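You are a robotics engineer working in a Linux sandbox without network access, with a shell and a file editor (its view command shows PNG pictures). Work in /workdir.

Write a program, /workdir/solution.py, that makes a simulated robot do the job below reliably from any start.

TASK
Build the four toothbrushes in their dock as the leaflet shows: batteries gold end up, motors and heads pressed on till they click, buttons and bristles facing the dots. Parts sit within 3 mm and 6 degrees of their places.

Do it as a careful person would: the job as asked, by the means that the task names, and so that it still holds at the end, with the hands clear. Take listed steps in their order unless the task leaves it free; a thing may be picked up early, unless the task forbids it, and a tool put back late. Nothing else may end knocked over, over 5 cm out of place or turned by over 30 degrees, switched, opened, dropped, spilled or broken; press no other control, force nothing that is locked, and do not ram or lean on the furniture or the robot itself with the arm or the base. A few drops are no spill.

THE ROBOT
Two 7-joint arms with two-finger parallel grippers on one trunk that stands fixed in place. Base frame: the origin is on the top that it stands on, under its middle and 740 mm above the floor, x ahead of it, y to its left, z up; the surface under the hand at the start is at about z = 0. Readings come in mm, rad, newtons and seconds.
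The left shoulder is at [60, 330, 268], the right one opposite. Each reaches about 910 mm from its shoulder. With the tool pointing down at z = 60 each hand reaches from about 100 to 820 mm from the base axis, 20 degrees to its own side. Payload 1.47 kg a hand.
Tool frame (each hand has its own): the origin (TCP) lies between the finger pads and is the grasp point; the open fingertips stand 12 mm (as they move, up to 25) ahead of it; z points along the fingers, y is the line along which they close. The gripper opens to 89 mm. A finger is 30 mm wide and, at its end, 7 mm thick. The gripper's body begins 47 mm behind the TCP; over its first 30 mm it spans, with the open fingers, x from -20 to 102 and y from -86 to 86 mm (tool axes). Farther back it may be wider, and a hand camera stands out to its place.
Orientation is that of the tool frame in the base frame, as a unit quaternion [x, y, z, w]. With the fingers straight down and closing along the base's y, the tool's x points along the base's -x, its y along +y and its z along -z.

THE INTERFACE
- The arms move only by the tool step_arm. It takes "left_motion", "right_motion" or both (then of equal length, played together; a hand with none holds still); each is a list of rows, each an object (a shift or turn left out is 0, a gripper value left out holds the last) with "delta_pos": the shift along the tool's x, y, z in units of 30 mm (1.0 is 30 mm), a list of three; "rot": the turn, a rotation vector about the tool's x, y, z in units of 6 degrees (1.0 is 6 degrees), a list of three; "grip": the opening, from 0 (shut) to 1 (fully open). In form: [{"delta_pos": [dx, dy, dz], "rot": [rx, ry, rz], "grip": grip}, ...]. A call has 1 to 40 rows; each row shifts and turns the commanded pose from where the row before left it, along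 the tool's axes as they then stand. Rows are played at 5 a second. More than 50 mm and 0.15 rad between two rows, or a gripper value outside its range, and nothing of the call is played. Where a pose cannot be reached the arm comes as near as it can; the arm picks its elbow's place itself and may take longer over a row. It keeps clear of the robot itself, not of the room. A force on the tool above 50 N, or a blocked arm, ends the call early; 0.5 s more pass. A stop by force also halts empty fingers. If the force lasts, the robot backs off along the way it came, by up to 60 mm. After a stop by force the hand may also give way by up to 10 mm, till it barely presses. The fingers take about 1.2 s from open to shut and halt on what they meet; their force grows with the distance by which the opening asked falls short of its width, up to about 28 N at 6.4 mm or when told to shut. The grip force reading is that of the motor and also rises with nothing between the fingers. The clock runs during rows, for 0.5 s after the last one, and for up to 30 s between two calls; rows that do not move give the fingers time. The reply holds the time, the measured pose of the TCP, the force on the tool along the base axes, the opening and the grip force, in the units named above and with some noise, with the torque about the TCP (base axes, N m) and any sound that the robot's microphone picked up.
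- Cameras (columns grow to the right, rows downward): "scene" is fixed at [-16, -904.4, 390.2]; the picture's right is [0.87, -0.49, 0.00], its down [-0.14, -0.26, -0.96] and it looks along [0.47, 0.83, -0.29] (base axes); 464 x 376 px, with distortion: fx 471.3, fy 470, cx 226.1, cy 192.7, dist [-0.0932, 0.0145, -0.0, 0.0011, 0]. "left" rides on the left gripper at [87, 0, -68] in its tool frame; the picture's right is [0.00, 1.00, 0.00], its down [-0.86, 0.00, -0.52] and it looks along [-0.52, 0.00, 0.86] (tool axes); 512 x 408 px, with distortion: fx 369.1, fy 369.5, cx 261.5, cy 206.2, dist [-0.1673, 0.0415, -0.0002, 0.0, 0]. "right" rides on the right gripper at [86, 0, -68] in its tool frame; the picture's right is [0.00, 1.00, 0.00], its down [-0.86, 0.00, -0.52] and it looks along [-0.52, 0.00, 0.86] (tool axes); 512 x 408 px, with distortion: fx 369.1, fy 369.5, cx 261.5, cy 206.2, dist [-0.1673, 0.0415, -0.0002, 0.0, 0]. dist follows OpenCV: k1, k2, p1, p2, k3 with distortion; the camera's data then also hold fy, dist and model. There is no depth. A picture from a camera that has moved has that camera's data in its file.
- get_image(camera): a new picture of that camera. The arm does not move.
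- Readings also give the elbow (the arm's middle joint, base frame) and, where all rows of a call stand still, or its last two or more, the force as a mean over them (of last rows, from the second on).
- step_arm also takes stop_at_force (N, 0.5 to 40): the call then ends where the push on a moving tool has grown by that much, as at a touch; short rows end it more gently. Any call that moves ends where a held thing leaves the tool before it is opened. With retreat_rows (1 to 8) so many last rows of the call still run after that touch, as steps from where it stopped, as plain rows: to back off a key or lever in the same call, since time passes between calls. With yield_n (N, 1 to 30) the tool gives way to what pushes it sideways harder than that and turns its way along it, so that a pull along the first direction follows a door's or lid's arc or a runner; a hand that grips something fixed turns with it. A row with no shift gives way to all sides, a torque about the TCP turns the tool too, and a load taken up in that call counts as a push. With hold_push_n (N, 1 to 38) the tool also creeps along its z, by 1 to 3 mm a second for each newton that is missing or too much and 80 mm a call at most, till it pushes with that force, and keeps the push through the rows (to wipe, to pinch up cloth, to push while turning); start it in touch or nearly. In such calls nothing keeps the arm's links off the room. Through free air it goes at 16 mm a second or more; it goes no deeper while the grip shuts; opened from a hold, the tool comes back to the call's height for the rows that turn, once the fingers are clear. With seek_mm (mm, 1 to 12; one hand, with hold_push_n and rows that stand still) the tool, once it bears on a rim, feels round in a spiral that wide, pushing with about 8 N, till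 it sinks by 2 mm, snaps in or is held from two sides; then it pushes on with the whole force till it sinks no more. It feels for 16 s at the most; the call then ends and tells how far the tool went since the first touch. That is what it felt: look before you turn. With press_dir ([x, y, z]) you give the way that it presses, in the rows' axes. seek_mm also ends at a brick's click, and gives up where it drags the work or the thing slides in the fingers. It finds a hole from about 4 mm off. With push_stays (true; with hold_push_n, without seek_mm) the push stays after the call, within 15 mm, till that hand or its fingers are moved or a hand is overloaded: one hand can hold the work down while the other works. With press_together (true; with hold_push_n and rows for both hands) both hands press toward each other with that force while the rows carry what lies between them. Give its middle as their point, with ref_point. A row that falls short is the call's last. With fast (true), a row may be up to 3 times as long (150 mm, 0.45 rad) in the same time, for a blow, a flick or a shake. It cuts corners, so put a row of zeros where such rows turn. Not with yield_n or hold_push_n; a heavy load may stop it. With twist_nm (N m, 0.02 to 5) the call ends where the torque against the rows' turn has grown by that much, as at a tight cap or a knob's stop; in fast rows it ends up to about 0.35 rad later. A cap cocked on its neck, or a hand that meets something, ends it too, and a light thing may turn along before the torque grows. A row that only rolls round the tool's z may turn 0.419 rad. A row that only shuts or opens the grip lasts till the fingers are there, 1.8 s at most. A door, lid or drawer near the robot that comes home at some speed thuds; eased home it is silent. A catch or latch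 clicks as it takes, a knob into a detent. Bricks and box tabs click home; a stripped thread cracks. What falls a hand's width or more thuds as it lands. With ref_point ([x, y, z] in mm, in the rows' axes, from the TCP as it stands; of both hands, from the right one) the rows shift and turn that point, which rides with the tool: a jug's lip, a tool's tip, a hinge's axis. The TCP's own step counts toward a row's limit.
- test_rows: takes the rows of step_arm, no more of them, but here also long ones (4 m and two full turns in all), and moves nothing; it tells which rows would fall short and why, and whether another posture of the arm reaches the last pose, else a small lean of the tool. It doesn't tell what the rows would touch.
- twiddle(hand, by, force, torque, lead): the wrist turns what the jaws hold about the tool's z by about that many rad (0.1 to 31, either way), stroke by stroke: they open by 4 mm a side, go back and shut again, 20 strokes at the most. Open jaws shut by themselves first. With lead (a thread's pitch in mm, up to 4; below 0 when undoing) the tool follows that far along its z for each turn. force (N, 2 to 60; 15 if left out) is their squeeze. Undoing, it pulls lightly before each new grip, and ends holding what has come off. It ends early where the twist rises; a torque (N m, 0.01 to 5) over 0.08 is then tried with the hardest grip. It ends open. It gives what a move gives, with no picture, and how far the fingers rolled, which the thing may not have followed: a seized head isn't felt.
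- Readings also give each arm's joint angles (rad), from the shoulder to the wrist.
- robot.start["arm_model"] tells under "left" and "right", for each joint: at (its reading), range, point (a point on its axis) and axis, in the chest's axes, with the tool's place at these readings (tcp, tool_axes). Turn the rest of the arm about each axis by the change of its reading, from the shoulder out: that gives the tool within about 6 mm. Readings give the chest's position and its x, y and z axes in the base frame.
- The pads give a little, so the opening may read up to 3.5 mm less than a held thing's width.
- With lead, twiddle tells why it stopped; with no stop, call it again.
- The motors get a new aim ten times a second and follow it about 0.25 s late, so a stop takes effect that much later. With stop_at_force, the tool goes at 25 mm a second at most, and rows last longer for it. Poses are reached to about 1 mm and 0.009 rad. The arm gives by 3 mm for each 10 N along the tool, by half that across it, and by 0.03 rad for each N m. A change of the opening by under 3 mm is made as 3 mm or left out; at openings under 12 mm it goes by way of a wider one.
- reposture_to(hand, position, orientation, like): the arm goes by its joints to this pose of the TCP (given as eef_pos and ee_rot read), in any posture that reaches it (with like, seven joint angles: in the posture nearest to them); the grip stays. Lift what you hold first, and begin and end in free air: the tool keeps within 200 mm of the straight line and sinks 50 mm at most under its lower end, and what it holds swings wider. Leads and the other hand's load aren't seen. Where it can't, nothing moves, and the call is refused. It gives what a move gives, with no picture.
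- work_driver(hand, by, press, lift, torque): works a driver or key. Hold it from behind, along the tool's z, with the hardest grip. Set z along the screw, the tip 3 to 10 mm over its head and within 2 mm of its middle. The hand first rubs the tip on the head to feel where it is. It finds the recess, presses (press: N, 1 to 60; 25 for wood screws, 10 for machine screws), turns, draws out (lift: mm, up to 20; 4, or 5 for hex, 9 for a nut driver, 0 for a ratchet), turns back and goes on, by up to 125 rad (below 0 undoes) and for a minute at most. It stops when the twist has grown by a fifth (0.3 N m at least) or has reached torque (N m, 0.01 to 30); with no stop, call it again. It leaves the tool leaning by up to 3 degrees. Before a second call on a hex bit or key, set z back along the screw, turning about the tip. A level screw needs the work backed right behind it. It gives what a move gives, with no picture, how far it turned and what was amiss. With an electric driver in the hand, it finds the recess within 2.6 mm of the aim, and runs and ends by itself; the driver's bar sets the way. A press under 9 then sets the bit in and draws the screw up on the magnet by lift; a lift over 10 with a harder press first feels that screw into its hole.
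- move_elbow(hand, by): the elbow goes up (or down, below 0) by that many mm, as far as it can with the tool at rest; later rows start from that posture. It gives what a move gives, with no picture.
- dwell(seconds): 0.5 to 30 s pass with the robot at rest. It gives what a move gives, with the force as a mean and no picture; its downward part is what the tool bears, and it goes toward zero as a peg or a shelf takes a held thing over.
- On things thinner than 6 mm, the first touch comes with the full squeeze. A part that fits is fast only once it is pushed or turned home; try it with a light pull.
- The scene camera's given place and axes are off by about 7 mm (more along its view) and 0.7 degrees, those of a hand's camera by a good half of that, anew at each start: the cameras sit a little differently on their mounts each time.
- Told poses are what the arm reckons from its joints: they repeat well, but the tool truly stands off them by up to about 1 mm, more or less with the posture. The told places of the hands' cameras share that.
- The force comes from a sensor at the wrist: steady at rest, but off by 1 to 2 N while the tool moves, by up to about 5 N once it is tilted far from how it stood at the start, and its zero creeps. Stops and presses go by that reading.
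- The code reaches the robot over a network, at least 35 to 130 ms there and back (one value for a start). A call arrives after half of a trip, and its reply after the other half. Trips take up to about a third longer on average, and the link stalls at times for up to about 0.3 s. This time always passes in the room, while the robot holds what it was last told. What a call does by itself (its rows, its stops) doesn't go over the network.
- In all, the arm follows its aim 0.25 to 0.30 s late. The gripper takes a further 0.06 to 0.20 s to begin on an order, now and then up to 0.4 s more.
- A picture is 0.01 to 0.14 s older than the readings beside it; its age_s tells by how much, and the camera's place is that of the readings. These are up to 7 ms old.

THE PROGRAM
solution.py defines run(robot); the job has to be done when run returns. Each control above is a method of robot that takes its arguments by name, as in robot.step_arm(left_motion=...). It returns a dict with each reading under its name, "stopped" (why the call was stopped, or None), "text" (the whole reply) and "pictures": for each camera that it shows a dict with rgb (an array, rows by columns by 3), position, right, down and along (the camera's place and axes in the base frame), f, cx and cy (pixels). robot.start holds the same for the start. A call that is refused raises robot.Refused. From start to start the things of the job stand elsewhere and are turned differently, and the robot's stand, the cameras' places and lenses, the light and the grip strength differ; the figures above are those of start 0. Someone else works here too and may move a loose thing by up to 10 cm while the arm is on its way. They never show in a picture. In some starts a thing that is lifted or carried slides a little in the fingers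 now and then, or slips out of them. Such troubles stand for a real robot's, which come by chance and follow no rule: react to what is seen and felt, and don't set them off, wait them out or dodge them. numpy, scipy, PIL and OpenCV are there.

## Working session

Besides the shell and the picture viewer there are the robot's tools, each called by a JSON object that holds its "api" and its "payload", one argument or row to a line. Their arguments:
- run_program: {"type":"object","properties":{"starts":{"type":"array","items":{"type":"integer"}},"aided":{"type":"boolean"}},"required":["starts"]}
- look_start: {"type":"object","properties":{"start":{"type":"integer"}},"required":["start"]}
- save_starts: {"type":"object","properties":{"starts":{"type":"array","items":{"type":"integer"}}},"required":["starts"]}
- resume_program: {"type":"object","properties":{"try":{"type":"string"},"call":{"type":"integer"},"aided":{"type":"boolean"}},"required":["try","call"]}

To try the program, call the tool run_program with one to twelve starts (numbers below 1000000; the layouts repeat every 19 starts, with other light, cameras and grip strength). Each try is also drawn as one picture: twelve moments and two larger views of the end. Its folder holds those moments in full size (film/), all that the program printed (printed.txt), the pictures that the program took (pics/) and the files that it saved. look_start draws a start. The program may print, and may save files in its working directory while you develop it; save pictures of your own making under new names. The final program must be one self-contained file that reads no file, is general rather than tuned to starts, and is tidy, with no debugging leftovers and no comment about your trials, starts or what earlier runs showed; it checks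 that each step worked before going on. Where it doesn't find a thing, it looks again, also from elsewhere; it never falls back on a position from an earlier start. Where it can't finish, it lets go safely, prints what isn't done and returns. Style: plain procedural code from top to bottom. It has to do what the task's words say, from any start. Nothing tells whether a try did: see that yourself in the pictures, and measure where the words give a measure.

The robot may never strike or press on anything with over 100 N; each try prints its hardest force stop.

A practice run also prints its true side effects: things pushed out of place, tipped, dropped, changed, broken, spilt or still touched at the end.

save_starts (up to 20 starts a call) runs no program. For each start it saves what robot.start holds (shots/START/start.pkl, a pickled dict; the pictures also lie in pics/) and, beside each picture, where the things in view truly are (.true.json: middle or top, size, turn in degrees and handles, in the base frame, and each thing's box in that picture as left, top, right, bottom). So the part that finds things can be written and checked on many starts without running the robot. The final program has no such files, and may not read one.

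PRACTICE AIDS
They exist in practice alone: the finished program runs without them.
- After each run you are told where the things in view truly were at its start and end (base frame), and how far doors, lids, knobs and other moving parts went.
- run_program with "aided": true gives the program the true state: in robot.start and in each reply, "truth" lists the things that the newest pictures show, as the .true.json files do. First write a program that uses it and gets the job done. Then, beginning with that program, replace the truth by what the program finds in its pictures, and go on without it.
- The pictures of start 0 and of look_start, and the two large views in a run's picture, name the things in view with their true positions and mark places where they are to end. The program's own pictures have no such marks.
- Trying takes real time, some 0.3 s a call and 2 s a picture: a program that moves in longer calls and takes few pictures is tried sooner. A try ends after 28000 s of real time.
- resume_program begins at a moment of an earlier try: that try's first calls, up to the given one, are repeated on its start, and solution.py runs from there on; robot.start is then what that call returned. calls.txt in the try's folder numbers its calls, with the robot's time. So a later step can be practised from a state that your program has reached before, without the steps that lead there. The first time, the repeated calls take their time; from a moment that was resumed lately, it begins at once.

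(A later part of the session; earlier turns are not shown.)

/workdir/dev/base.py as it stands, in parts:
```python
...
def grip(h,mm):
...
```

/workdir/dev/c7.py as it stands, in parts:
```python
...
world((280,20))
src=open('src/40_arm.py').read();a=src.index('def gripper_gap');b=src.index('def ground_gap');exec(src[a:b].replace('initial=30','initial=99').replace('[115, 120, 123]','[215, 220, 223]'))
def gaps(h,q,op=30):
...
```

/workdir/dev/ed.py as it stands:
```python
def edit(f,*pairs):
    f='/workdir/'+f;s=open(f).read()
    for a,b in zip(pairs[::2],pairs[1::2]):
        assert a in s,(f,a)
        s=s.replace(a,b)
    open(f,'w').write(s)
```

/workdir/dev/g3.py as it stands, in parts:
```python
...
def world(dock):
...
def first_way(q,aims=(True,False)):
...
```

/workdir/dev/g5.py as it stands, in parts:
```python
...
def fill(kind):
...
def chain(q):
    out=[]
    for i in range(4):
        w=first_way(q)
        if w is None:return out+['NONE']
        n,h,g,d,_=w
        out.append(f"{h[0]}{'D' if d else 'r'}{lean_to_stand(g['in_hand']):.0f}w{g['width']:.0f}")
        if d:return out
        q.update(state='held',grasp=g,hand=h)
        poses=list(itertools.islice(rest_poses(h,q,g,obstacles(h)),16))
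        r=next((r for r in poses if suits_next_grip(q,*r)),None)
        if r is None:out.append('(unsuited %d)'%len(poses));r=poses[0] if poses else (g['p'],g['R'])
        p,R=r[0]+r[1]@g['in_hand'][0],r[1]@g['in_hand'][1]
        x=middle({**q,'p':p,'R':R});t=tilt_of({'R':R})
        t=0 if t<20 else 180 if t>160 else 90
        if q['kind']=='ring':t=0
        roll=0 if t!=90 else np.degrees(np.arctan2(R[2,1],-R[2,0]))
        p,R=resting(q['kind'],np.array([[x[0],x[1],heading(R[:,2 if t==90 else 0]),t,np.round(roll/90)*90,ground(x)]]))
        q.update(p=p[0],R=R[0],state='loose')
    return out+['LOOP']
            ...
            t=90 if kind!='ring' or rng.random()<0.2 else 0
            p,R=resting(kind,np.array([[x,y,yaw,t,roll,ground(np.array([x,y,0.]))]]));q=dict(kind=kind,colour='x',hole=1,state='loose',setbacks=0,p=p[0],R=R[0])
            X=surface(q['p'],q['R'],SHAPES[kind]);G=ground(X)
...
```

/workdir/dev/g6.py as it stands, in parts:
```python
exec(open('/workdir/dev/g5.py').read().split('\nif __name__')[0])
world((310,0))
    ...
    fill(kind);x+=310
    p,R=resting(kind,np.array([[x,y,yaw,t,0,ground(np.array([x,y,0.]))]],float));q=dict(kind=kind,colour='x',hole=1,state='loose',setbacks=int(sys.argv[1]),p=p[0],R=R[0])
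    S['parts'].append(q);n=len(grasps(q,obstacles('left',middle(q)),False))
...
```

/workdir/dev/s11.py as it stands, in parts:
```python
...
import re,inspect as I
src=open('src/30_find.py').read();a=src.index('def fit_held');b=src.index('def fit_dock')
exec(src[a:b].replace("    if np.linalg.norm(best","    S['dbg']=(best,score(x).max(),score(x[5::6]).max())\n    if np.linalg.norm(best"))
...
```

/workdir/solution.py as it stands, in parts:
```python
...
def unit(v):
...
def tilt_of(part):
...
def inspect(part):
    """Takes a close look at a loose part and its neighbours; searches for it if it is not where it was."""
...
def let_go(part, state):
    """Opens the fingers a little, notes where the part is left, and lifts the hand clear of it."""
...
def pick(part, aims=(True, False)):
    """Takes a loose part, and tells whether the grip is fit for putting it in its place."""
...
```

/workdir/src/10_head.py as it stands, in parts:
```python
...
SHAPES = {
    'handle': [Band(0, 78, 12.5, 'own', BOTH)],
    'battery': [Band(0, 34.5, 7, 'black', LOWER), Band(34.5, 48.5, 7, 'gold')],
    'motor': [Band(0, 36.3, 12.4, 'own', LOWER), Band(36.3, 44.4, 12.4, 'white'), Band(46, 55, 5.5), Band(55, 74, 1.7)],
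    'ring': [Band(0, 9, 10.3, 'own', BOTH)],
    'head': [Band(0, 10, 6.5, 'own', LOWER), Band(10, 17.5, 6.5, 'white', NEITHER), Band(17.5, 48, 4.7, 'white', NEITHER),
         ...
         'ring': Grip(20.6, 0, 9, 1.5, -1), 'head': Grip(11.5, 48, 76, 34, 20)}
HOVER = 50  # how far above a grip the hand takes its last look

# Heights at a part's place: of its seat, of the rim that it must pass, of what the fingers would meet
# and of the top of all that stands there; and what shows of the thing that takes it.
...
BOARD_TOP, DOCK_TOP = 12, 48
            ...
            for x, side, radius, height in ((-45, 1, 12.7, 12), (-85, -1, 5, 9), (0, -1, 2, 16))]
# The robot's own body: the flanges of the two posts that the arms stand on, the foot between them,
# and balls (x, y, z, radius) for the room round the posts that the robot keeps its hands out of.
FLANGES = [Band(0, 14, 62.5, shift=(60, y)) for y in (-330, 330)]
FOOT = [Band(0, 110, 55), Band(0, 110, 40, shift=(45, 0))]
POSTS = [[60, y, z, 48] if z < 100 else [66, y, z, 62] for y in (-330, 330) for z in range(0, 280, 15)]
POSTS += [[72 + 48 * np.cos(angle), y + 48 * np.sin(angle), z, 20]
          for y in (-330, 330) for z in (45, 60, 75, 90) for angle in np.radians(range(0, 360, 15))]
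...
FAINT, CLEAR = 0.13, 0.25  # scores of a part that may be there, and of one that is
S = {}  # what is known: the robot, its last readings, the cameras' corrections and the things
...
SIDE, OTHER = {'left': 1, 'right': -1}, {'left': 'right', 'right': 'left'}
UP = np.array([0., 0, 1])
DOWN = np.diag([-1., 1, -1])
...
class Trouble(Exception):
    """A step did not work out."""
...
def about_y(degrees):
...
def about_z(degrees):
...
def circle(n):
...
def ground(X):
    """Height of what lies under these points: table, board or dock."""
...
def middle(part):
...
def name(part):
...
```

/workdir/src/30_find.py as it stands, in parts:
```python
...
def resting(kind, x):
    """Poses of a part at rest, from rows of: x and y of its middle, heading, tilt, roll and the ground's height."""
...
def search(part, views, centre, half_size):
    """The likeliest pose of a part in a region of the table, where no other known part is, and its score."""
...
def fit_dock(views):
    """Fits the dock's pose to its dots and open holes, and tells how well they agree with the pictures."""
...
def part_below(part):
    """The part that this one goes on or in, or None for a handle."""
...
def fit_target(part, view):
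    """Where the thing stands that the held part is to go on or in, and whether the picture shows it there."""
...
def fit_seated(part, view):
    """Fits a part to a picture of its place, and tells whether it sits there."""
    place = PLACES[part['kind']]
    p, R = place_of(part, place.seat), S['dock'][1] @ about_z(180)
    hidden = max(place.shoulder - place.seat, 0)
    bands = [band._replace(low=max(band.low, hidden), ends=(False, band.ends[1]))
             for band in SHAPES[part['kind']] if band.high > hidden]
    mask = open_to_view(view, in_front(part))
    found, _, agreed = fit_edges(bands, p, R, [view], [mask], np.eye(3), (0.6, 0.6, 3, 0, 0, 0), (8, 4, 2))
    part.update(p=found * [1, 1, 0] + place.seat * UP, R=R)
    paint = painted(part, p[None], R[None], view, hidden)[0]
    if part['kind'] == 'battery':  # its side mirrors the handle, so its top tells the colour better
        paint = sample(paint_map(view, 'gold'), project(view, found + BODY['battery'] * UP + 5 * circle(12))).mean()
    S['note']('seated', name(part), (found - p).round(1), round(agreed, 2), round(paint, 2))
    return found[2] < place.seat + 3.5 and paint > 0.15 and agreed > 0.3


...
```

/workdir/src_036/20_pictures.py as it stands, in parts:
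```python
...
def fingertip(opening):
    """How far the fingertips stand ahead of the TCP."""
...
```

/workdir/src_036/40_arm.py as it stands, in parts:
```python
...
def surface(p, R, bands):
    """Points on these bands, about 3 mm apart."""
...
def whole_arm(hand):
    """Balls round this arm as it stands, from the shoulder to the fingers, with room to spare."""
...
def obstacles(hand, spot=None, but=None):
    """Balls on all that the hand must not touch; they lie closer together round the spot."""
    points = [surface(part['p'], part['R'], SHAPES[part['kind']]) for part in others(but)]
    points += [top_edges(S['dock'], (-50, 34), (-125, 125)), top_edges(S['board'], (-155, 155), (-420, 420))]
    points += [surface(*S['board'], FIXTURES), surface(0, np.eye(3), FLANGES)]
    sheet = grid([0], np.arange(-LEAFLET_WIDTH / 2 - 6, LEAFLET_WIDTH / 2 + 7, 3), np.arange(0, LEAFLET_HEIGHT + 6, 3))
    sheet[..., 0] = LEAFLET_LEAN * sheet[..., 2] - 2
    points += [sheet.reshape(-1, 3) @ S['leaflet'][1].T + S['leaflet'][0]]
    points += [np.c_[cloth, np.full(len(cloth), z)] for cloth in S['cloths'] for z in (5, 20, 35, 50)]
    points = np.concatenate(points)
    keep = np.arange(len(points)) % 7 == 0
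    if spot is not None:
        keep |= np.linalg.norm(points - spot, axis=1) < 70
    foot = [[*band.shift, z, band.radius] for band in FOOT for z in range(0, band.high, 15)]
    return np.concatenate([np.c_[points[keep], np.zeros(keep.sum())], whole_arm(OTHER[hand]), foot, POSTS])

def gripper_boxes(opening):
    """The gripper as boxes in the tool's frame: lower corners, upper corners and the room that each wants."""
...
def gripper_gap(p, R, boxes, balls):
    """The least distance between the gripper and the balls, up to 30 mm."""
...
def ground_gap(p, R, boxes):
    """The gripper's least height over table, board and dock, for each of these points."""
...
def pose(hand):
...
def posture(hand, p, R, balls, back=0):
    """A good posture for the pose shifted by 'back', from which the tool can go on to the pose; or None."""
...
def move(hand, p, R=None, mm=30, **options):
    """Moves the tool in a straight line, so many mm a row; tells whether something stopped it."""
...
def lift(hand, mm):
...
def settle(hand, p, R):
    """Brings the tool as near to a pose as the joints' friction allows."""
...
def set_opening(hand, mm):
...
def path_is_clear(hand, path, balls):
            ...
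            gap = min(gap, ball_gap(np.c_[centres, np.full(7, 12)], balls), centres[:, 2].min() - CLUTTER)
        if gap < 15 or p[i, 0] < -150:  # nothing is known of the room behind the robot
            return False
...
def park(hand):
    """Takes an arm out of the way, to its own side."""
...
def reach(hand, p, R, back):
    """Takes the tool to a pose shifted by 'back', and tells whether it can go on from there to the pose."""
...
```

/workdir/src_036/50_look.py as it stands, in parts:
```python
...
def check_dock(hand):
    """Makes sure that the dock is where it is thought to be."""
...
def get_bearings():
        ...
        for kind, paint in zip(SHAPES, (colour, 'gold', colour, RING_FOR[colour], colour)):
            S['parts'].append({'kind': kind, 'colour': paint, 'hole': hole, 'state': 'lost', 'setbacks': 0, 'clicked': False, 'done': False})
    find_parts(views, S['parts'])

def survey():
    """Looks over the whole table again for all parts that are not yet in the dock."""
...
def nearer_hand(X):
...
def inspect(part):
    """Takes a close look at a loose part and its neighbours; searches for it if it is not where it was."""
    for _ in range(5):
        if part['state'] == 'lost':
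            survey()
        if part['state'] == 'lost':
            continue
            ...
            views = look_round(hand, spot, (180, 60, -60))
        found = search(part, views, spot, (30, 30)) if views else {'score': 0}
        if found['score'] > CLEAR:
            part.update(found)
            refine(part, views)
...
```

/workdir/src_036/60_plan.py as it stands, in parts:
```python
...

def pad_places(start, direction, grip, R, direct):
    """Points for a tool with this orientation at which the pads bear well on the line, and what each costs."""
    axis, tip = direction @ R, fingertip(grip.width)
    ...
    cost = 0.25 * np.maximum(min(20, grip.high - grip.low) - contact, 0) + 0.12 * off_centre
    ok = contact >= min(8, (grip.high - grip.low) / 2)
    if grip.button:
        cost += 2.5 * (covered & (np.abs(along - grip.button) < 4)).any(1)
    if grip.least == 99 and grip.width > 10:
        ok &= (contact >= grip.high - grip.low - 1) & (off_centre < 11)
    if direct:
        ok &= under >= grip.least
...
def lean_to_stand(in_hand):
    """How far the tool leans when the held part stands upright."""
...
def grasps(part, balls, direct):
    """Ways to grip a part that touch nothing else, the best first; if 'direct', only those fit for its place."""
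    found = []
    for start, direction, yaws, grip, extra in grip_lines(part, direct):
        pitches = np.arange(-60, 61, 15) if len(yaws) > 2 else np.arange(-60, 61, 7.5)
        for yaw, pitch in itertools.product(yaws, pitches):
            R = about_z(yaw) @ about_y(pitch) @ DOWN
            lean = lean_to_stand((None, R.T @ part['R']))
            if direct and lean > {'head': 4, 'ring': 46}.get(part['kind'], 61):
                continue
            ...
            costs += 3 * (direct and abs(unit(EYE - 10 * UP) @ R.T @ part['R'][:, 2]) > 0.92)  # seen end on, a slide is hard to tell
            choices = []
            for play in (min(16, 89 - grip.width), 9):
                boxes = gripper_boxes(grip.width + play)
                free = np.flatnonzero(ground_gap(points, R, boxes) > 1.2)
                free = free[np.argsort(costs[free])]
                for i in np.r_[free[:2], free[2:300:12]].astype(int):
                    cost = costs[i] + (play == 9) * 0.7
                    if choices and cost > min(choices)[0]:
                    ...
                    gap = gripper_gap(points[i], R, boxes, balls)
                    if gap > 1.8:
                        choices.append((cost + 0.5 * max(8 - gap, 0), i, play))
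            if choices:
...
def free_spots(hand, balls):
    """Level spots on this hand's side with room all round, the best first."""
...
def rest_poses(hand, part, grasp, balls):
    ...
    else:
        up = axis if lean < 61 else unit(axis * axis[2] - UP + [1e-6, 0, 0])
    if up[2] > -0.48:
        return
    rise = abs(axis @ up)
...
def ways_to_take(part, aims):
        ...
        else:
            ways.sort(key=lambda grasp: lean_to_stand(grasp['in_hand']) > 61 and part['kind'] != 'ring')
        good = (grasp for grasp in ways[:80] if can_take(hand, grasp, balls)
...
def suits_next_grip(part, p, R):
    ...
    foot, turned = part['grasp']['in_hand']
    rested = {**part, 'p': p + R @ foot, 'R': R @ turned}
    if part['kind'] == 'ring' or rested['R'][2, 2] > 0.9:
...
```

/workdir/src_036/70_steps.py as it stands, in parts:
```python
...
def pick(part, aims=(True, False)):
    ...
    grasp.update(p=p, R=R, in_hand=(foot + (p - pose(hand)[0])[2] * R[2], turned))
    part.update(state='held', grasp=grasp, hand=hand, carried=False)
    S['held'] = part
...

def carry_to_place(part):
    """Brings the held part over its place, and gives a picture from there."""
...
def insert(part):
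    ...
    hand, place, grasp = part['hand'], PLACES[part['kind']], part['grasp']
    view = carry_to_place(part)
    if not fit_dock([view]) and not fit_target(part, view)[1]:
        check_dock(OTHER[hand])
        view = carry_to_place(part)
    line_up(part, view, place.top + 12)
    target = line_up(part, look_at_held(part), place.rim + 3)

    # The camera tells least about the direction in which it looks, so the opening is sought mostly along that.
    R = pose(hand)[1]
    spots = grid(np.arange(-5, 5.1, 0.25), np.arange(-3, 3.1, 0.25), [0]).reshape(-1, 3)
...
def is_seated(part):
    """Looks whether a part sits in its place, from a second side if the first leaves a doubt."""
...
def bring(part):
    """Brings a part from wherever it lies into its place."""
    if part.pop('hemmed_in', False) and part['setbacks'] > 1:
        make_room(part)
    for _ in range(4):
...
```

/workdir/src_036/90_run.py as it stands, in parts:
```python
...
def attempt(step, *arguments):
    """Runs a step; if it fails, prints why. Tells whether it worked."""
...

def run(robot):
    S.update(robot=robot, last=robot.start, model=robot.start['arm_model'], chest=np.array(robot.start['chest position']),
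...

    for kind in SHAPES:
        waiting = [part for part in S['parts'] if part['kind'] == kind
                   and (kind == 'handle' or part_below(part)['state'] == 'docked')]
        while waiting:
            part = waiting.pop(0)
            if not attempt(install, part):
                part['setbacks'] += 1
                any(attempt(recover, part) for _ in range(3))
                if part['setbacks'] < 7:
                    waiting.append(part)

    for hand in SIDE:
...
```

View /workdir/v/a.png

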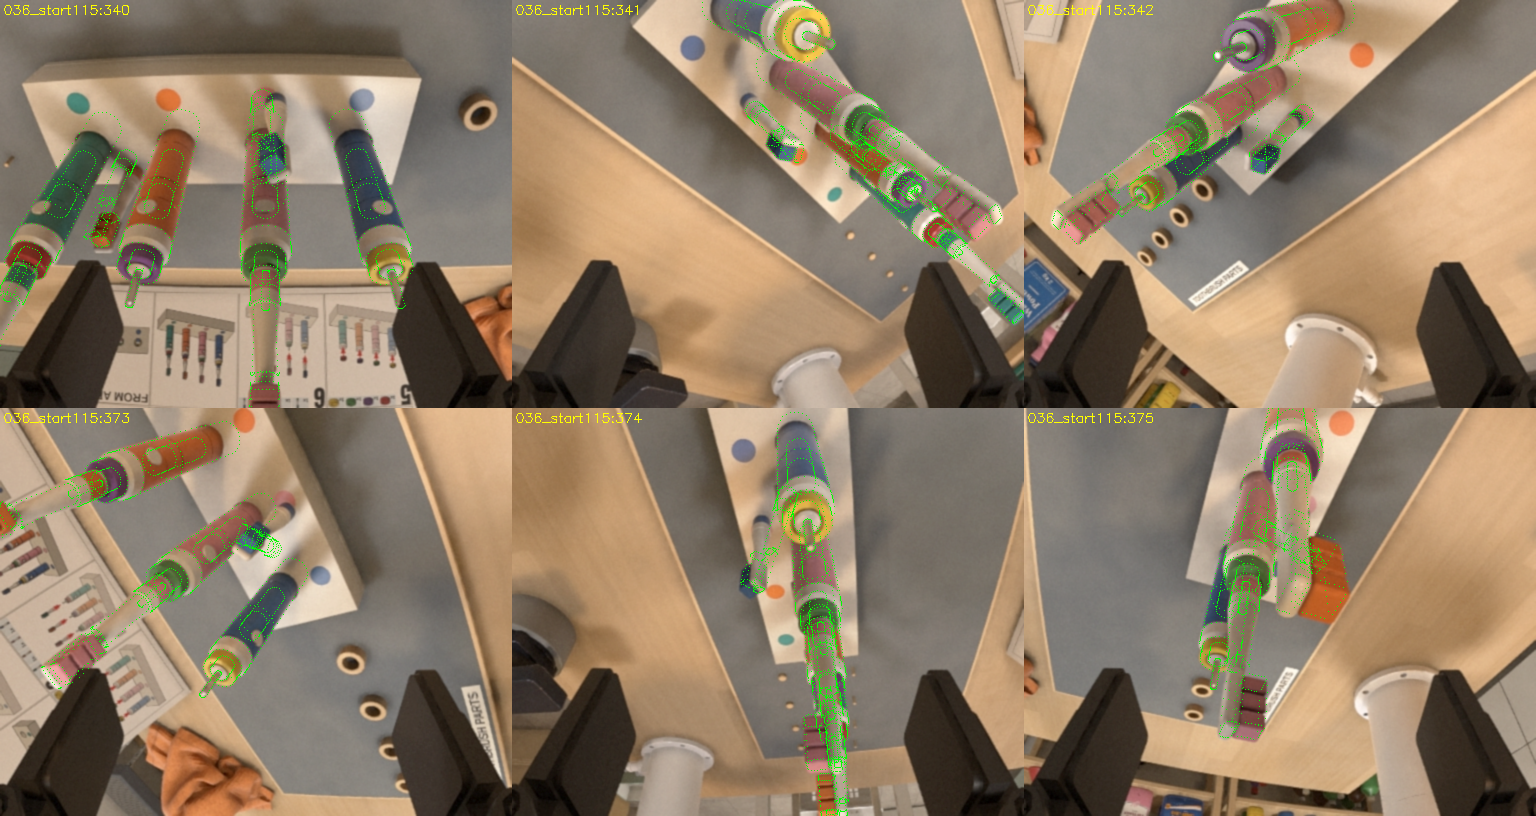

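```bash
cd /workdir; cat > /tmp/t.py <<'E'
import glob,re,collections,numpy as np
G=collections.defaultdict(list)
for r in sorted(glob.glob('runs/02[14]_*')+glob.glob('runs/03[46]_*')):
    pend=[]
    for l in open(r+'/log.txt'):
        m=re.search(r'\|(\d+)\] +seated \w+ (\w+) \[(.*?)\] ([\d.]+) \[?([\d.]+)',l)
        if m:pend.append((m[2],float(m[3].split()[2]),float(m[4]),float(m[5]),r[5:8]+'_'+r.split('start')[1]+':'+m[1]))
        if ' is_seated ' in l and '->' in l:
            lab='?' if 'T?' in l else 'off' if 'OFF' in l else 'on'
            if 'battery' in l and 'T?' in l:lab='off'
            for i,p in enumerate(pend):G[p[0],lab if lab!='?' else '?'+str('True' in l),i].append(p[1:])
            pend=[]
for k in sorted(G):
    a=G[k];A=np.array([x[:3] for x in a])
    if k[1] in('on','?True'):print(k,len(a),'agreed',np.percentile(A[:,1],[0,5,50]).round(2),'paint',np.percentile(A[:,2],[0,5,50]).round(2),'dz',A[:,0].min(),A[:,0].max(),[x for x in a if x[1]<0.4 or x[2]<0.4][:6])
    else:print(k,len(a),'max agreed %.2f'%A[:,1].max(),[x for x in a if x[2]>0.08][:5])
E
python3 /tmp/t.py
```

```text
('battery', 'off', 0) 15 max agreed 1.00 [(5.6, 1.0, 0.82, '036_118:139')]
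('battery', 'off', 1) 15 max agreed 0.76 [(1.4, 0.41, 0.76, '036_118:140')]
('battery', 'on', 0) 89 agreed [0.35 0.43 0.73] paint [0.   0.31 0.89] dz -3.0 -0.0 [(-0.1, 0.73, 0.2, '021_61:66'), (-0.6, 0.63, 0.3, '021_67:77'), (-0.8, 0.6, 0.3, '021_67:84'), (-2.7, 0.35, 0.81, '024_81:100'), (-0.5, 0.39, 0.96, '024_86:78'), (-0.7, 0.39, 0.72, '034_107:75')]
('battery', 'on', 1) 2 agreed [0.44 0.44 0.45] paint [0.42 0.44 0.6 ] dz -1.4 -0.1 []
('handle', 'off', 0) 6 max agreed 0.31 [(-1.0, 0.3, 0.2, '036_117:69'), (-1.0, 0.3, 0.29, '036_118:30')]
('handle', 'off', 1) 5 max agreed 0.38 []
('handle', 'on', 0) 95 agreed [0.46 0.56 0.79] paint [0.67 0.72 0.94] dz -1.7 -0.3 []
('head', '?False', 0) 1 max agreed 0.16 []
('head', '?False', 1) 1 max agreed 0.19 []
('head', '?True', 0) 40 agreed [0.47 0.52 0.6 ] paint [0.59 0.6  0.78] dz -0.6 1.7 []
('head', 'off', 0) 12 max agreed 0.33 []
('head', 'off', 1) 12 max agreed 0.24 []
('head', 'on', 0) 39 agreed [0.44 0.46 0.59] paint [0.3 0.4 0.7] dz -0.3 1.6 [(1.0, 0.58, 0.3, '021_63:312')]
('motor', '?False', 0) 4 max agreed 0.13 [(1.5, 0.07, 0.5, '021_63:229'), (0.1, 0.09, 0.42, '036_114:160'), (4.1, 0.13, 0.15, '036_115:160'), (-1.6, 0.11, 0.13, '036_117:205')]
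('motor', '?False', 1) 4 max agreed 0.21 [(4.0, 0.1, 0.9, '021_63:230'), (-0.1, 0.21, 0.84, '036_114:161'), (-2.0, 0.16, 0.47, '036_115:161'), (0.0, 0.15, 0.58, '036_117:206')]
('motor', '?True', 0) 30 agreed [0.55 0.6  0.67] paint [0.77 0.81 1.  ] dz -0.9 0.6 []
('motor', 'off', 0) 20 max agreed 0.64 [(1.0, 0.07, 0.1, '021_71:87'), (4.3, 0.15, 0.1, '021_71:155'), (1.5, 0.09, 0.14, '024_86:83'), (1.8, 0.09, 0.14, '024_86:124'), (0.0, 0.12, 0.14, '024_86:126')]
('motor', 'off', 1) 19 max agreed 0.20 [(0.2, 0.14, 0.5, '021_71:88'), (1.0, 0.15, 0.5, '021_71:156'), (-0.4, 0.18, 0.52, '024_86:84'), (0.9, 0.1, 0.59, '024_86:125'), (1.1, 0.13, 0.58, '024_86:127')]
('motor', 'on', 0) 60 agreed [0.53 0.56 0.68] paint [0.6  0.73 0.99] dz -0.9 1.3 []
('ring', 'off', 0) 8 max agreed 0.46 []
('ring', 'off', 1) 8 max agreed 0.30 []
('ring', 'on', 0) 81 agreed [0.39 0.76 0.95] paint [0.17 0.53 0.9 ] dz -1.9 1.2 [(-0.5, 0.95, 0.2, '021_58:205'), (-0.5, 0.92, 0.28, '034_103:255'), (-0.2, 0.39, 0.92, '034_112:228'), (-0.1, 0.92, 0.17, '036_115:282')]
```

```bash
cd /workdir; cat runs/024_*/log.txt runs/03[46]_*/log.txt | grep -E " fit_target " | awk '{k=$4; t=($NF ~ /True/)?"T":"F"; c[k" "t]++} END{for(i in c)print i,c[i]}' | sort; grep -E "fit_target .*False" runs/03[46]_*/log.txt | cut -c6-110 | head -30; cat runs/03[46]_*/log.txt | grep -E "fit_dock" | awk '{c[$NF]++} END{for(i in c)print i,c[i]}'
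```

```text
battery F 5
battery T 130
handle F 1
handle T 127
head T 106
motor F 14
motor T 178
ring F 2
ring T 116
034_start103/log.txt:[1162|151]   fit_target pink motor view -> ([330.2  -0.3   0. ],False) 
034_start103/log.txt:[1599|205]   fit_target green ring view -> ([330.2  -1.6   0. ],False) 
034_start107/log.txt:[821|118]   fit_target orange motor view -> ([328.5  41.5   0. ],False) 
034_start112/log.txt:[847|124]   fit_target blue motor view -> ([328.4  60.5   0. ],False) 
034_start112/log.txt:[1270|186]   fit_target teal motor view -> ([ 329.3 -119.4    0. ],False) 
034_start113/log.txt:[841|189]   fit_target orange handle view -> ([279.5  -9.5   0. ],False) 
034_start113/log.txt:[1435|284]   fit_target gold battery view -> ([280.1  50.9   0. ],False) 
034_start113/log.txt:[2348|405]   fit_target red ring view -> ([280.3 -69.    0. ],False) 
036_start118/log.txt:[307|57]   fit_target gold battery view -> ([328.9 -40.3   0. ],False) 
036_start118/log.txt:[314|58]   fit_target gold battery view -> ([328.9 -40.3   0. ],False) 
036_start118/log.txt:[734|136]   fit_target gold battery view -> ([328.5 -40.4   0. ],False) 
036_start118/log.txt:[738|137]   fit_target gold battery view -> ([328.5 -40.4   0. ],False) 
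036_start118/log.txt:[2414|557]   fit_target blue motor view -> ([330.1 -39.4   0. ],False) 
036_start118/log.txt:[2431|559]   fit_target blue motor view -> ([328.5 -40.2   0. ],False) 
036_start118/log.txt:[2438|560]   fit_target blue motor view -> ([328.5 -40.2   0. ],False) 
036_start118/log.txt:[2853|612]   fit_target blue motor view -> ([329.8 -39.6   0. ],False) 
036_start118/log.txt:[2880|614]   fit_target blue motor view -> ([329.9 -39.6   0. ],False) 
036_start118/log.txt:[2887|615]   fit_target blue motor view -> ([329.9 -39.6   0. ],False) 
036_start118/log.txt:[3045|642]   fit_target blue motor view -> ([328.6 -40.4   0. ],False) 
036_start118/log.txt:[3052|643]   fit_target blue motor view -> ([328.6 -40.4   0. ],False) 
True 528
False 134
```

```bash
cd /workdir; export OMP_NUM_THREADS=1 OPENBLAS_NUM_THREADS=1
python3 - <<'E'
exec(open('dev/ed.py').read())
edit('src/10_head.py',
"HOVER = 50  # how far above a grip the hand takes its last look\n",
"HOVER = 50  # how far above a grip the hand takes its last look\nSTEEPEST = 65  # how far the tool may lean when it stands a part up\n",
"""# The robot's own body: the flanges of the two posts that the arms stand on, the foot between them,
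# and balls (x, y, z, radius) for the room round the posts that the robot keeps its hands out of.
""","""# The robot's own body: the flanges of the two posts that the arms stand on, the foot of the mast between them,
# and balls (x, y, z, radius) for the mast and for the room round the posts that the robot keeps its hands out of.
""",
"POSTS = [[60, y, z, 48] if z < 100 else [66, y, z, 62] for y in (-330, 330) for z in range(0, 280, 15)]\n",
"""MAST = [[*band.shift, z, band.radius] for band in FOOT for z in range(0, band.high, 15)]
MAST += [[-70, 0, 95, 45]] + [[(100 - z) / 4, 0, z, 40] for z in range(100, 820, 30)]
POSTS = [[60, y, z, 48] if z < 100 else [66, y, z, 62] for y in (-330, 330) for z in range(0, 280, 15)]
""")
edit('src/40_arm.py',
"""    foot = [[*band.shift, z, band.radius] for band in FOOT for z in range(0, band.high, 15)]
""","","whole_arm(OTHER[hand]), foot, POSTS])","whole_arm(OTHER[hand]), MAST, POSTS])",
"p[i, 0] < -150:","p[i, 0] < -60:")
edit('src/30_find.py',
"""    return found[2] < place.seat + 3.5 and paint > 0.15 and agreed > 0.3
""","""    return found[2] < place.seat + 3.5 and agreed > 0.33 and paint > (0.45 if part['kind'] in ('handle', 'motor') else 0.15)
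""")
edit('src/50_look.py',
"    for _ in range(5):\n        if part['state'] == 'lost':\n            survey()\n","    for look in range(5):\n        if part['state'] == 'lost':\n            survey()\n",
"""        found = search(part, views, spot, (30, 30)) if views else {'score': 0}
        if found['score'] > CLEAR:
""","""        found = search(part, views, spot, (30, 30)) if views else {'score': 0}
        if found['score'] > max(CLEAR - 0.02 * (look + part['setbacks']), 0.18):
""")
edit('src/60_plan.py',
"def pad_places(start, direction, grip, R, direct):","def pad_places(start, direction, grip, R, direct, tight):",
"    ok = contact >= min(8, (grip.high - grip.low) / 2)\n","    ok = contact >= min(8, (grip.high - grip.low) / 2) / (1 + tight)\n",
"    if grip.least == 99 and grip.width > 10:\n        ok &= (contact >= grip.high - grip.low - 1) & (off_centre < 11)\n",
"    if grip.least == 99 and grip.width > 20:\n        ok &= (contact >= grip.high - grip.low - 1 - 2 * tight) & (off_centre < 11 + 2 * tight)\n",
'''    """Ways to grip a part that touch nothing else, the best first; if 'direct', only those fit for its place."""
    found = []
''','''    """Ways to grip a part that touch nothing else, the best first; if 'direct', only those fit for its place."""
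    found, tight = [], part['hemmed_in'] and not direct
    own = surface(part['p'], part['R'], SHAPES[part['kind']])
    beside = balls[cdist(balls[:, :3], own).min(1) > 0.01]
''',
"np.arange(-60, 61, 15) if len(yaws) > 2 else","np.arange(-60, 61, 15) if len(yaws) > 2 and not tight else",
".get(part['kind'], 61)",".get(part['kind'], STEEPEST)",
"pad_places(start, direction, grip, R, direct)\n","pad_places(start, direction, grip, R, direct, tight)\n",
"""            choices = []
            for play in (min(16, 89 - grip.width), 9):
                boxes = gripper_boxes(grip.width + play)
                free = np.flatnonzero(ground_gap(points, R, boxes) > 1.2)
""","""            choices, shut = [], gripper_boxes(grip.width)
            for play in (min(16, 89 - grip.width), 5 if tight else 9):
                boxes = gripper_boxes(grip.width + play)
                free = np.flatnonzero(np.minimum(ground_gap(points, R, boxes), ground_gap(points, R, shut)) > 1.2 - 0.6 * tight)
""",
"cost = costs[i] + (play == 9) * 0.7","cost = costs[i] + (play < 10) * 0.7",
"for i in np.r_[free[:2], free[2:300:12]].astype(int):","for i in np.r_[free[:2], free[2:300:12], free[300::12 if tight else 9999]].astype(int):",
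"                    if gap > 1.8:\n","                    if gap > 1.8 - 0.8 * tight and gripper_gap(points[i], R, shut, beside) > 0.5:\n",
"up = axis if lean < 61 else","up = axis if lean < STEEPEST else",
"    if up[2] > -0.48:\n","    if -up[2] < np.cos(np.radians(STEEPEST)):\n",
"lean_to_stand(grasp['in_hand']) > 61 and","lean_to_stand(grasp['in_hand']) > STEEPEST and",
"rested = {**part, 'p': p + R @ foot, 'R': R @ turned}","rested = {**part, 'p': p + R @ foot, 'R': R @ turned, 'hemmed_in': False}")
edit('src/50_look.py',"'state': 'lost', 'setbacks': 0, 'clicked': False, 'done': False})","'state': 'lost', 'setbacks': 0,\n                               'hemmed_in': False, 'clicked': False, 'done': False})")
edit('src/70_steps.py',
"    if part.pop('hemmed_in', False) and part['setbacks'] > 1:\n","    if part['hemmed_in'] and part['setbacks'] > 2:\n",
"part.update(state='held', grasp=grasp, hand=hand, carried=False)","part.update(state='held', grasp=grasp, hand=hand, carried=False, hemmed_in=False)",
"""    view = carry_to_place(part)
    if not fit_dock([view]) and not fit_target(part, view)[1]:
        check_dock(OTHER[hand])
        view = carry_to_place(part)
""","""    view = carry_to_place(part)
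    if not (fit_dock([view]) and part['kind'] == 'handle' or fit_target(part, view)[1]):
        check_dock(OTHER[hand])
        below = part_below(part)
        if below and not is_seated(below):
            below.update(state='lost', clicked=False, done=False)
            raise Trouble(f'the {name(below)} is no longer in its place')
        view = carry_to_place(part)
""")
edit('src/90_run.py',
"""    for kind in SHAPES:
        waiting = [part for part in S['parts'] if part['kind'] == kind
                   and (kind == 'handle' or part_below(part)['state'] == 'docked')]
        while waiting:
            part = waiting.pop(0)
            if not attempt(install, part):
                part['setbacks'] += 1
                any(attempt(recover, part) for _ in range(3))
                if part['setbacks'] < 7:
                    waiting.append(part)
""","""    while part := next_part():
        if not attempt(install, part):
            part['setbacks'] += 1
            any(attempt(recover, part) for _ in range(3))
""",
"def run(robot):","""def next_part():
    \"\"\"The part that is due by the leaflet's order; one that keeps giving trouble waits for the others of its kind.\"\"\"
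    ready = [part for part in S['parts'] if not part['done'] and part['setbacks'] < 8
             and (part['kind'] == 'handle' or part_below(part)['state'] == 'docked')]
    return min(ready, key=lambda part: (list(SHAPES).index(part['kind']), part['setbacks'] // 3), default=None)


def run(robot):""")
E
sed -i "s/setbacks=int(sys.argv\[1\])/setbacks=0,hemmed_in=bool(int(sys.argv[1]))/" dev/g6.py; sed -i "s/setbacks=0,p=/setbacks=0,hemmed_in=False,p=/" dev/g3.py dev/g5.py
python3 - <<'E'
exec(open('/workdir/dev/ed.py').read())
edit('dev/g5.py',"        if w is None:return out+['NONE']","        if w is None and not q['hemmed_in']:q['hemmed_in']=True;out.append('(tight)');w=first_way(q)\n        if w is None:return out+['NONE']\n        q['hemmed_in']=False")
E
time python3 dev/g6.py 0
```

```text
ring 51 -110 299 0 1 (tight) rr15w21 rD0w21
ring 7 0 153 0 0 (tight) NONE
ring -8 -47 224 90 0 (tight) NONE
battery 23 -45 261 90 2 rr90w14 rD37w14
battery 47 -22 75 90 0 (tight) rr90w48 rD37w14
ring 46 0 0 0 0 (tight) rr8w21 rD0w21
ring 46 30 0 0 0 (tight) NONE
ring -62 30 0 0 1 lr0w21 lD0w21
ring -25 30 0 0 2 (tight) lr30w21 lD0w21
ring -20 0 0 0 0 (tight) NONE
battery 41.5 -22 90 90 1 rr90w48 rD37w14
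battery -57.5 -22 90 90 1 rr90w48 rD37w14
battery -21 -22 90 90 9 rr90w48 rD37w14
battery 0 0 0 90 13 rr90w48 rD37w14
motor 47 0 90 90 6 rr90w74 rD60w25
motor -63 0 90 90 6 rr90w74 rD60w25
motor -26 0 90 90 6 rr90w74 rD60w25
motor 0 0 0 90 0 (tight) rr60w25 rD0w25
head 41 0 90 90 0 (tight) rr86w76 rr64w12 rD0w12
head -57 0 90 90 1 rr86w76 rr64w12 rD0w12
head -20 0 90 90 0 (tight) NONE
head 0 0 0 90 23 rr64w12 rD0w12
real	8m27.475s
user	8m22.501s
sys	0m0.270s
```

```bash
cd /workdir; export OMP_NUM_THREADS=1 OPENBLAS_NUM_THREADS=1
cat >> src/60_plan.py <<'E'
def ways_to_drag(hand, part):
    """Ways to drag a part toward more room under the shut fingertips, the best first: the tool's pose and its shift."""
    spot, boxes, balls = middle(part), gripper_boxes(0), obstacles(hand, middle(part), part)
    body = surface(part['p'], part['R'], SHAPES[part['kind']])
    top = np.r_[spot[:2], body[np.linalg.norm((body - spot)[:, :2], axis=1) < 11, 2].max()]
    higher = balls[(balls[:, 2] > top[2]) & (balls[:, 2] < 200)]
    steps = np.linspace(0, 1, 6)[:, None]

    def room(shift):
        return (cdist((body[::9] + shift)[:, :2], higher[:, :2]) - higher[:, 3]).min()

    shifts = [shift for length in (18, 30, 60) for shift in length * circle(16)
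              if (np.abs(ground(spot + steps * shift) - ground(spot)) <= BOARD_TOP).all()
              and all(room(part_way) > min(room(0), 2) for part_way in steps[1:] * shift)]
    for shift in sorted(shifts, key=room, reverse=True)[:12]:
        for pitch, yaw in itertools.product(sorted(range(-60, 61, 10), key=abs), range(0, 360, 15)):
            R = about_z(yaw) @ about_y(pitch) @ DOWN
            p = top - R @ [-15 * np.sign(R[2, 0].round(2)), 0, fingertip(0)]
            path = np.r_[p + steps * shift, p + steps * HOVER * UP]
            if (ground_gap(path, R, boxes).min() > 2 and all(gripper_gap(point, R, boxes, balls) > 2 for point in path)
                    and posture(hand, p, R, balls, HOVER * UP) is not None):
                yield p, R, shift
                break


E
python3 - <<'E'
exec(open('dev/ed.py').read())
edit('src/70_steps.py',"def carry_to_place(part):",'''def drag_out(part):
    """Drags a part that the fingers cannot get round toward the open."""
    first = nearer_hand(middle(part))
    for hand in (first, OTHER[first]):
        park(OTHER[hand])
        for p, R, shift in ways_to_drag(hand, part):
            set_opening(hand, 0)
            if reach(hand, p, R, HOVER * UP):
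                settle(hand, p + 8 * UP, R)
                move(hand, p - 6 * UP, R, 1, stop_at_force=3)
                move(hand, pose(hand)[0] + shift, mm=4, stop_at_force=8)
                lift(hand, HOVER)
                part['p'] = part['p'] + shift
                return


def carry_to_place(part):''')
E
tail -c 300 src/60_plan.py | cat -A | tail -5; grep -n -B4 "^def ways_to_drag" src/60_plan.py
cat > dev/g7.py <<'E'
exec(open('/workdir/dev/g5.py').read().split('\nif __name__')[0])
world((310,0))
CASES=[('ring',51,-110,299,0),('ring',7,0,153,0),('ring',-8,-47,224,90),('battery',47,-22,75,90),('ring',46,0,0,0),('ring',46,30,0,0),('ring',-25,30,0,0),('ring',-20,0,0,0),('ring',-10,-113,0,0),('motor',0,0,0,90),('head',41,0,90,90),('head',-20,0,90,90),('head',20,0,90,90),('ring',23,30,0,0)]
for kind,x,y,yaw,t in CASES[int(sys.argv[1])::2]:
    fill(kind);x+=310;t0=time.time()
    p,R=resting(kind,np.array([[x,y,yaw,t,0,ground(np.array([x,y,0.]))]],float));q=dict(kind=kind,colour='x',hole=1,state='loose',setbacks=0,hemmed_in=False,p=p[0],R=R[0])
    S['parts'].append(q);w=next(ways_to_drag('right',q),None)
    if w is None:print(kind,x-310,y,'NO DRAG','%.0fs'%(time.time()-t0));continue
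    q['p']=q['p']+w[2];t1=time.time()-t0
    print(kind,x-310,y,yaw,t,'shift',w[2].round(),'tool z',w[1][:,2].round(2),'%.0fs'%t1,*chain(q),flush=True)
E
(timeout 500 python3 dev/g7.py 0 > /tmp/a.txt 2>&1 & timeout 500 python3 dev/g7.py 1 > /tmp/b.txt 2>&1; wait); cat /tmp/a.txt /tmp/b.txt
```

```text
                    and posture(hand, p, R, balls, HOVER * UP) is not None):$
                yield p, R, shift$
                break$
$
$
195-    return any(can_take(part['hand'], grasp, balls)
196-               for grasp in grasps(rested, balls, False) if grasp['cost'] < 8 and lean_to_stand(grasp['in_hand']) < 50)
197-
198-
199:def ways_to_drag(hand, part):
ring 51 -110 299 0 shift [60.  0.  0.] tool z [ 0.    0.5  -0.87] 0s rD0w21
ring -8 -47 NO DRAG 8s
ring 46 0 NO DRAG 2s
ring -25 30 NO DRAG 8s
ring -10 -113 NO DRAG 4s
head 41 0 NO DRAG 2s
head 20 0 90 90 shift [ 11. -28.   0.] tool z [-0.75  0.43 -0.5 ] 1s rr87w76 rr64w12 rD0w12
ring 7 0 153 0 shift [18.  0.  0.] tool z [-0.77  0.   -0.64] 2s (tight) rr8w21 rD0w21
battery 47 -22 75 90 shift [60.  0.  0.] tool z [ 0.15 -0.09 -0.98] 0s rD37w14
ring 46 30 NO DRAG 2s
ring -20 0 0 0 shift [-28. -11.   0.] tool z [ 0.5   0.   -0.87] 0s rD15w21
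motor 0 0 0 90 shift [-30.   0.   0.] tool z [ 0.84 -0.22 -0.5 ] 1s lr105w25 lD60w25
head -20 0 90 90 shift [-28. -11.   0.] tool z [ 0.5   0.   -0.87] 0s rr86w76 rr64w12 rD0w12
ring 23 30 NO DRAG 2s
```

```bash
cd /workdir; export OMP_NUM_THREADS=1 OPENBLAS_NUM_THREADS=1
python3 - <<'E'
exec(open('dev/ed.py').read())
edit('src/60_plan.py',"            p = top - R @ [-15 * np.sign(R[2, 0].round(2)), 0, fingertip(0)]\n",
"            p = top + 8 * unit(shift) * (part['kind'] == 'ring') - R @ [-15 * np.sign(R[2, 0].round(2)), 0, fingertip(0)]\n")
E
(timeout 500 python3 dev/g7.py 0 > /tmp/a.txt 2>&1 & timeout 500 python3 dev/g7.py 1 > /tmp/b.txt 2>&1; wait); cat /tmp/a.txt /tmp/b.txt
cat src/*.py dev/trace.py > solution.py; cat >> solution.py <<'E'
_gb=get_bearings
def get_bearings():
    _gb()
    def go(q):
        inspect(q);a=middle(q).copy();drag_out(q);b=middle(q).copy();inspect(q)
        print(name(q),'tilt %.0f'%tilt_of(q),'axis',q['R'][:,2].round(1),'wanted',(b-a).round(),'got',(middle(q)-a).round())
    P=S['parts']
    for q in [q for q in P if q['kind']=='ring'][:3]+[q for q in P if q['kind']=='motor'][:2]:attempt(go,q)
    for q in [q for q in P if q['kind']=='head'][:2]+[q for q in P if q['kind']=='battery'][:1]:
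        inspect(q);pick(q,(False,));h=q['hand'];g=q['grasp']
        spot=free_spots(h,obstacles(h))[0]
        if reach(h,spot+[0,0,75],about_z(0)@about_y(40)@DOWN,HOVER*UP):
            move(h,spot+[0,0,75]);let_go(q,'loose');attempt(go,q)
    raise SystemExit
E
```

```text
ring 51 -110 299 0 shift [60.  0.  0.] tool z [-0.09  0.33 -0.94] 0s rD0w21
ring -8 -47 NO DRAG 8s
ring 46 0 0 0 shift [60.  0.  0.] tool z [-0.32  0.56 -0.77] 0s rD0w21
ring -25 30 0 0 shift [-21.  21.   0.] tool z [ 0.54  0.54 -0.64] 1s lD15w21
ring -10 -113 0 0 shift [-28. -11.   0.] tool z [ 0.64  0.   -0.77] 0s rD15w21
head 41 0 NO DRAG 2s
head 20 0 90 90 shift [ 11. -28.   0.] tool z [-0.75  0.43 -0.5 ] 1s rr87w76 rr64w12 rD0w12
ring 7 0 153 0 shift [18.  0.  0.] tool z [-0.64  0.   -0.77] 3s (tight) rr8w21 rD0w21
battery 47 -22 75 90 shift [60.  0.  0.] tool z [ 0.15 -0.09 -0.98] 0s rD37w14
ring 46 30 0 0 shift [60.  0.  0.] tool z [-0.32  0.56 -0.77] 0s lD0w21
ring -20 0 0 0 shift [-28. -11.   0.] tool z [ 0.5   0.   -0.87] 0s rD15w21
motor 0 0 0 90 shift [-30.   0.   0.] tool z [ 0.84 -0.22 -0.5 ] 1s lr105w25 lD60w25
head -20 0 90 90 shift [-28. -11.   0.] tool z [ 0.5   0.   -0.87] 1s rr86w76 rr64w12 rD0w12
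ring 23 30 0 0 shift [ 7. 17.  0.] tool z [-0.61  0.61 -0.5 ] 1s lD45w21
```

{"api": "run_program", "payload": {
  "starts": [0],
  "aided": true
}}

```text
start 0: the program ran to its end; ended at 825 s after 516 calls; force stops 0; side effects: none; picture: runs/039_start0/film.png
truly, at the start (base frame, mm): blue brush handle middle [473.0, 361.0, 51.0], turned 11.0 degrees; toothbrush battery middle [276.0, 158.0, 37.0], turned -45.0 degrees; yellow name ring middle [234.0, -310.0, 17.0], turned 172.0 degrees; pink brush handle middle [509.0, -49.0, 51.0], turned 148.0 degrees; toothbrush battery middle [313.0, 249.0, 37.0], turned -119.0 degrees; green name ring middle [305.0, -305.0, 17.0], turned 94.0 degrees; orange brush handle middle [368.0, 240.0, 51.0], turned 146.0 degrees; toothbrush battery middle [317.0, 284.0, 37.0], turned -90.0 degrees; purple name ring middle [211.0, -157.0, 17.0], turned 160.0 degrees; teal brush handle middle [353.0, 321.0, 51.0], turned -176.0 degrees; toothbrush battery middle [245.0, 164.0, 37.0], turned 81.0 degrees; red name ring middle [235.0, -234.0, 17.0], turned 25.0 degrees; blue brush motor middle [483.0, -279.0, 25.0], turned 50.0 degrees; blue brush head middle [360.0, -344.0, 50.0], turned -90.0 degrees; pink brush motor middle [434.0, -418.0, 25.0], turned 159.0 degrees; pink brush head middle [360.0, -220.0, 50.0], turned -90.0 degrees
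truly, at the end (base frame, mm): blue brush handle middle [473.0, 361.0, 51.0], turned 11.0 degrees; toothbrush battery middle [441.0, 171.0, 19.0], turned -88.0 degrees; yellow name ring middle [232.0, -311.0, 17.0], turned 173.0 degrees; pink brush handle middle [509.0, -49.0, 51.0], turned 148.0 degrees; toothbrush battery middle [313.0, 249.0, 37.0], turned -119.0 degrees; green name ring middle [307.0, -307.0, 17.0], turned 94.0 degrees; orange brush handle middle [368.0, 240.0, 51.0], turned 146.0 degrees; toothbrush battery middle [317.0, 284.0, 37.0], turned -90.0 degrees; purple name ring middle [211.0, -157.0, 17.0], turned 160.0 degrees; teal brush handle middle [353.0, 321.0, 51.0], turned -176.0 degrees; toothbrush battery middle [245.0, 164.0, 37.0], turned 81.0 degrees; red name ring middle [235.0, -234.0, 17.0], turned 25.0 degrees; blue brush motor middle [482.0, -274.0, 24.0], turned 138.0 degrees; blue brush head middle [466.0, 9.0, 20.0], turned -90.0 degrees; pink brush motor middle [437.0, -423.0, 24.0], turned -112.0 degrees; pink brush head middle [463.0, 87.0, 20.0], turned -93.0 degrees
yellow ring tilt 0 axis [0. 0. 1.] wanted [-28. -11.   0.] got [-2. -1. -0.]
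green ring tilt 0 axis [0. 0. 1.] wanted [ 13. -13.   0.] got [ 2. -2. -0.]
purple ring tilt 0 axis [0. 0. 1.] wanted [-55.  23.   0.] got [0. 0. 0.]
blue motor tilt 89 axis [0.7 0.7 0. ] wanted [ 0. 18.  0.] got [1. 4. 0.]
pink motor tilt 89 axis [-0.9  0.4  0. ] wanted [ 42. -42.   0.] got [ 4. -3.  0.]
blue head tilt 94 axis [ 1.  -0.  -0.1] wanted [ 0. 30.  0.] got [ 1. -0.  0.]
pink head tilt 94 axis [ 1.  -0.  -0.1] wanted [ 0. 30.  0.] got [0. 0. 1.]
gold battery tilt 91 axis [ 1.  0. -0.] wanted [18.  0.  0.] got [ 5. -1.  0.]
```

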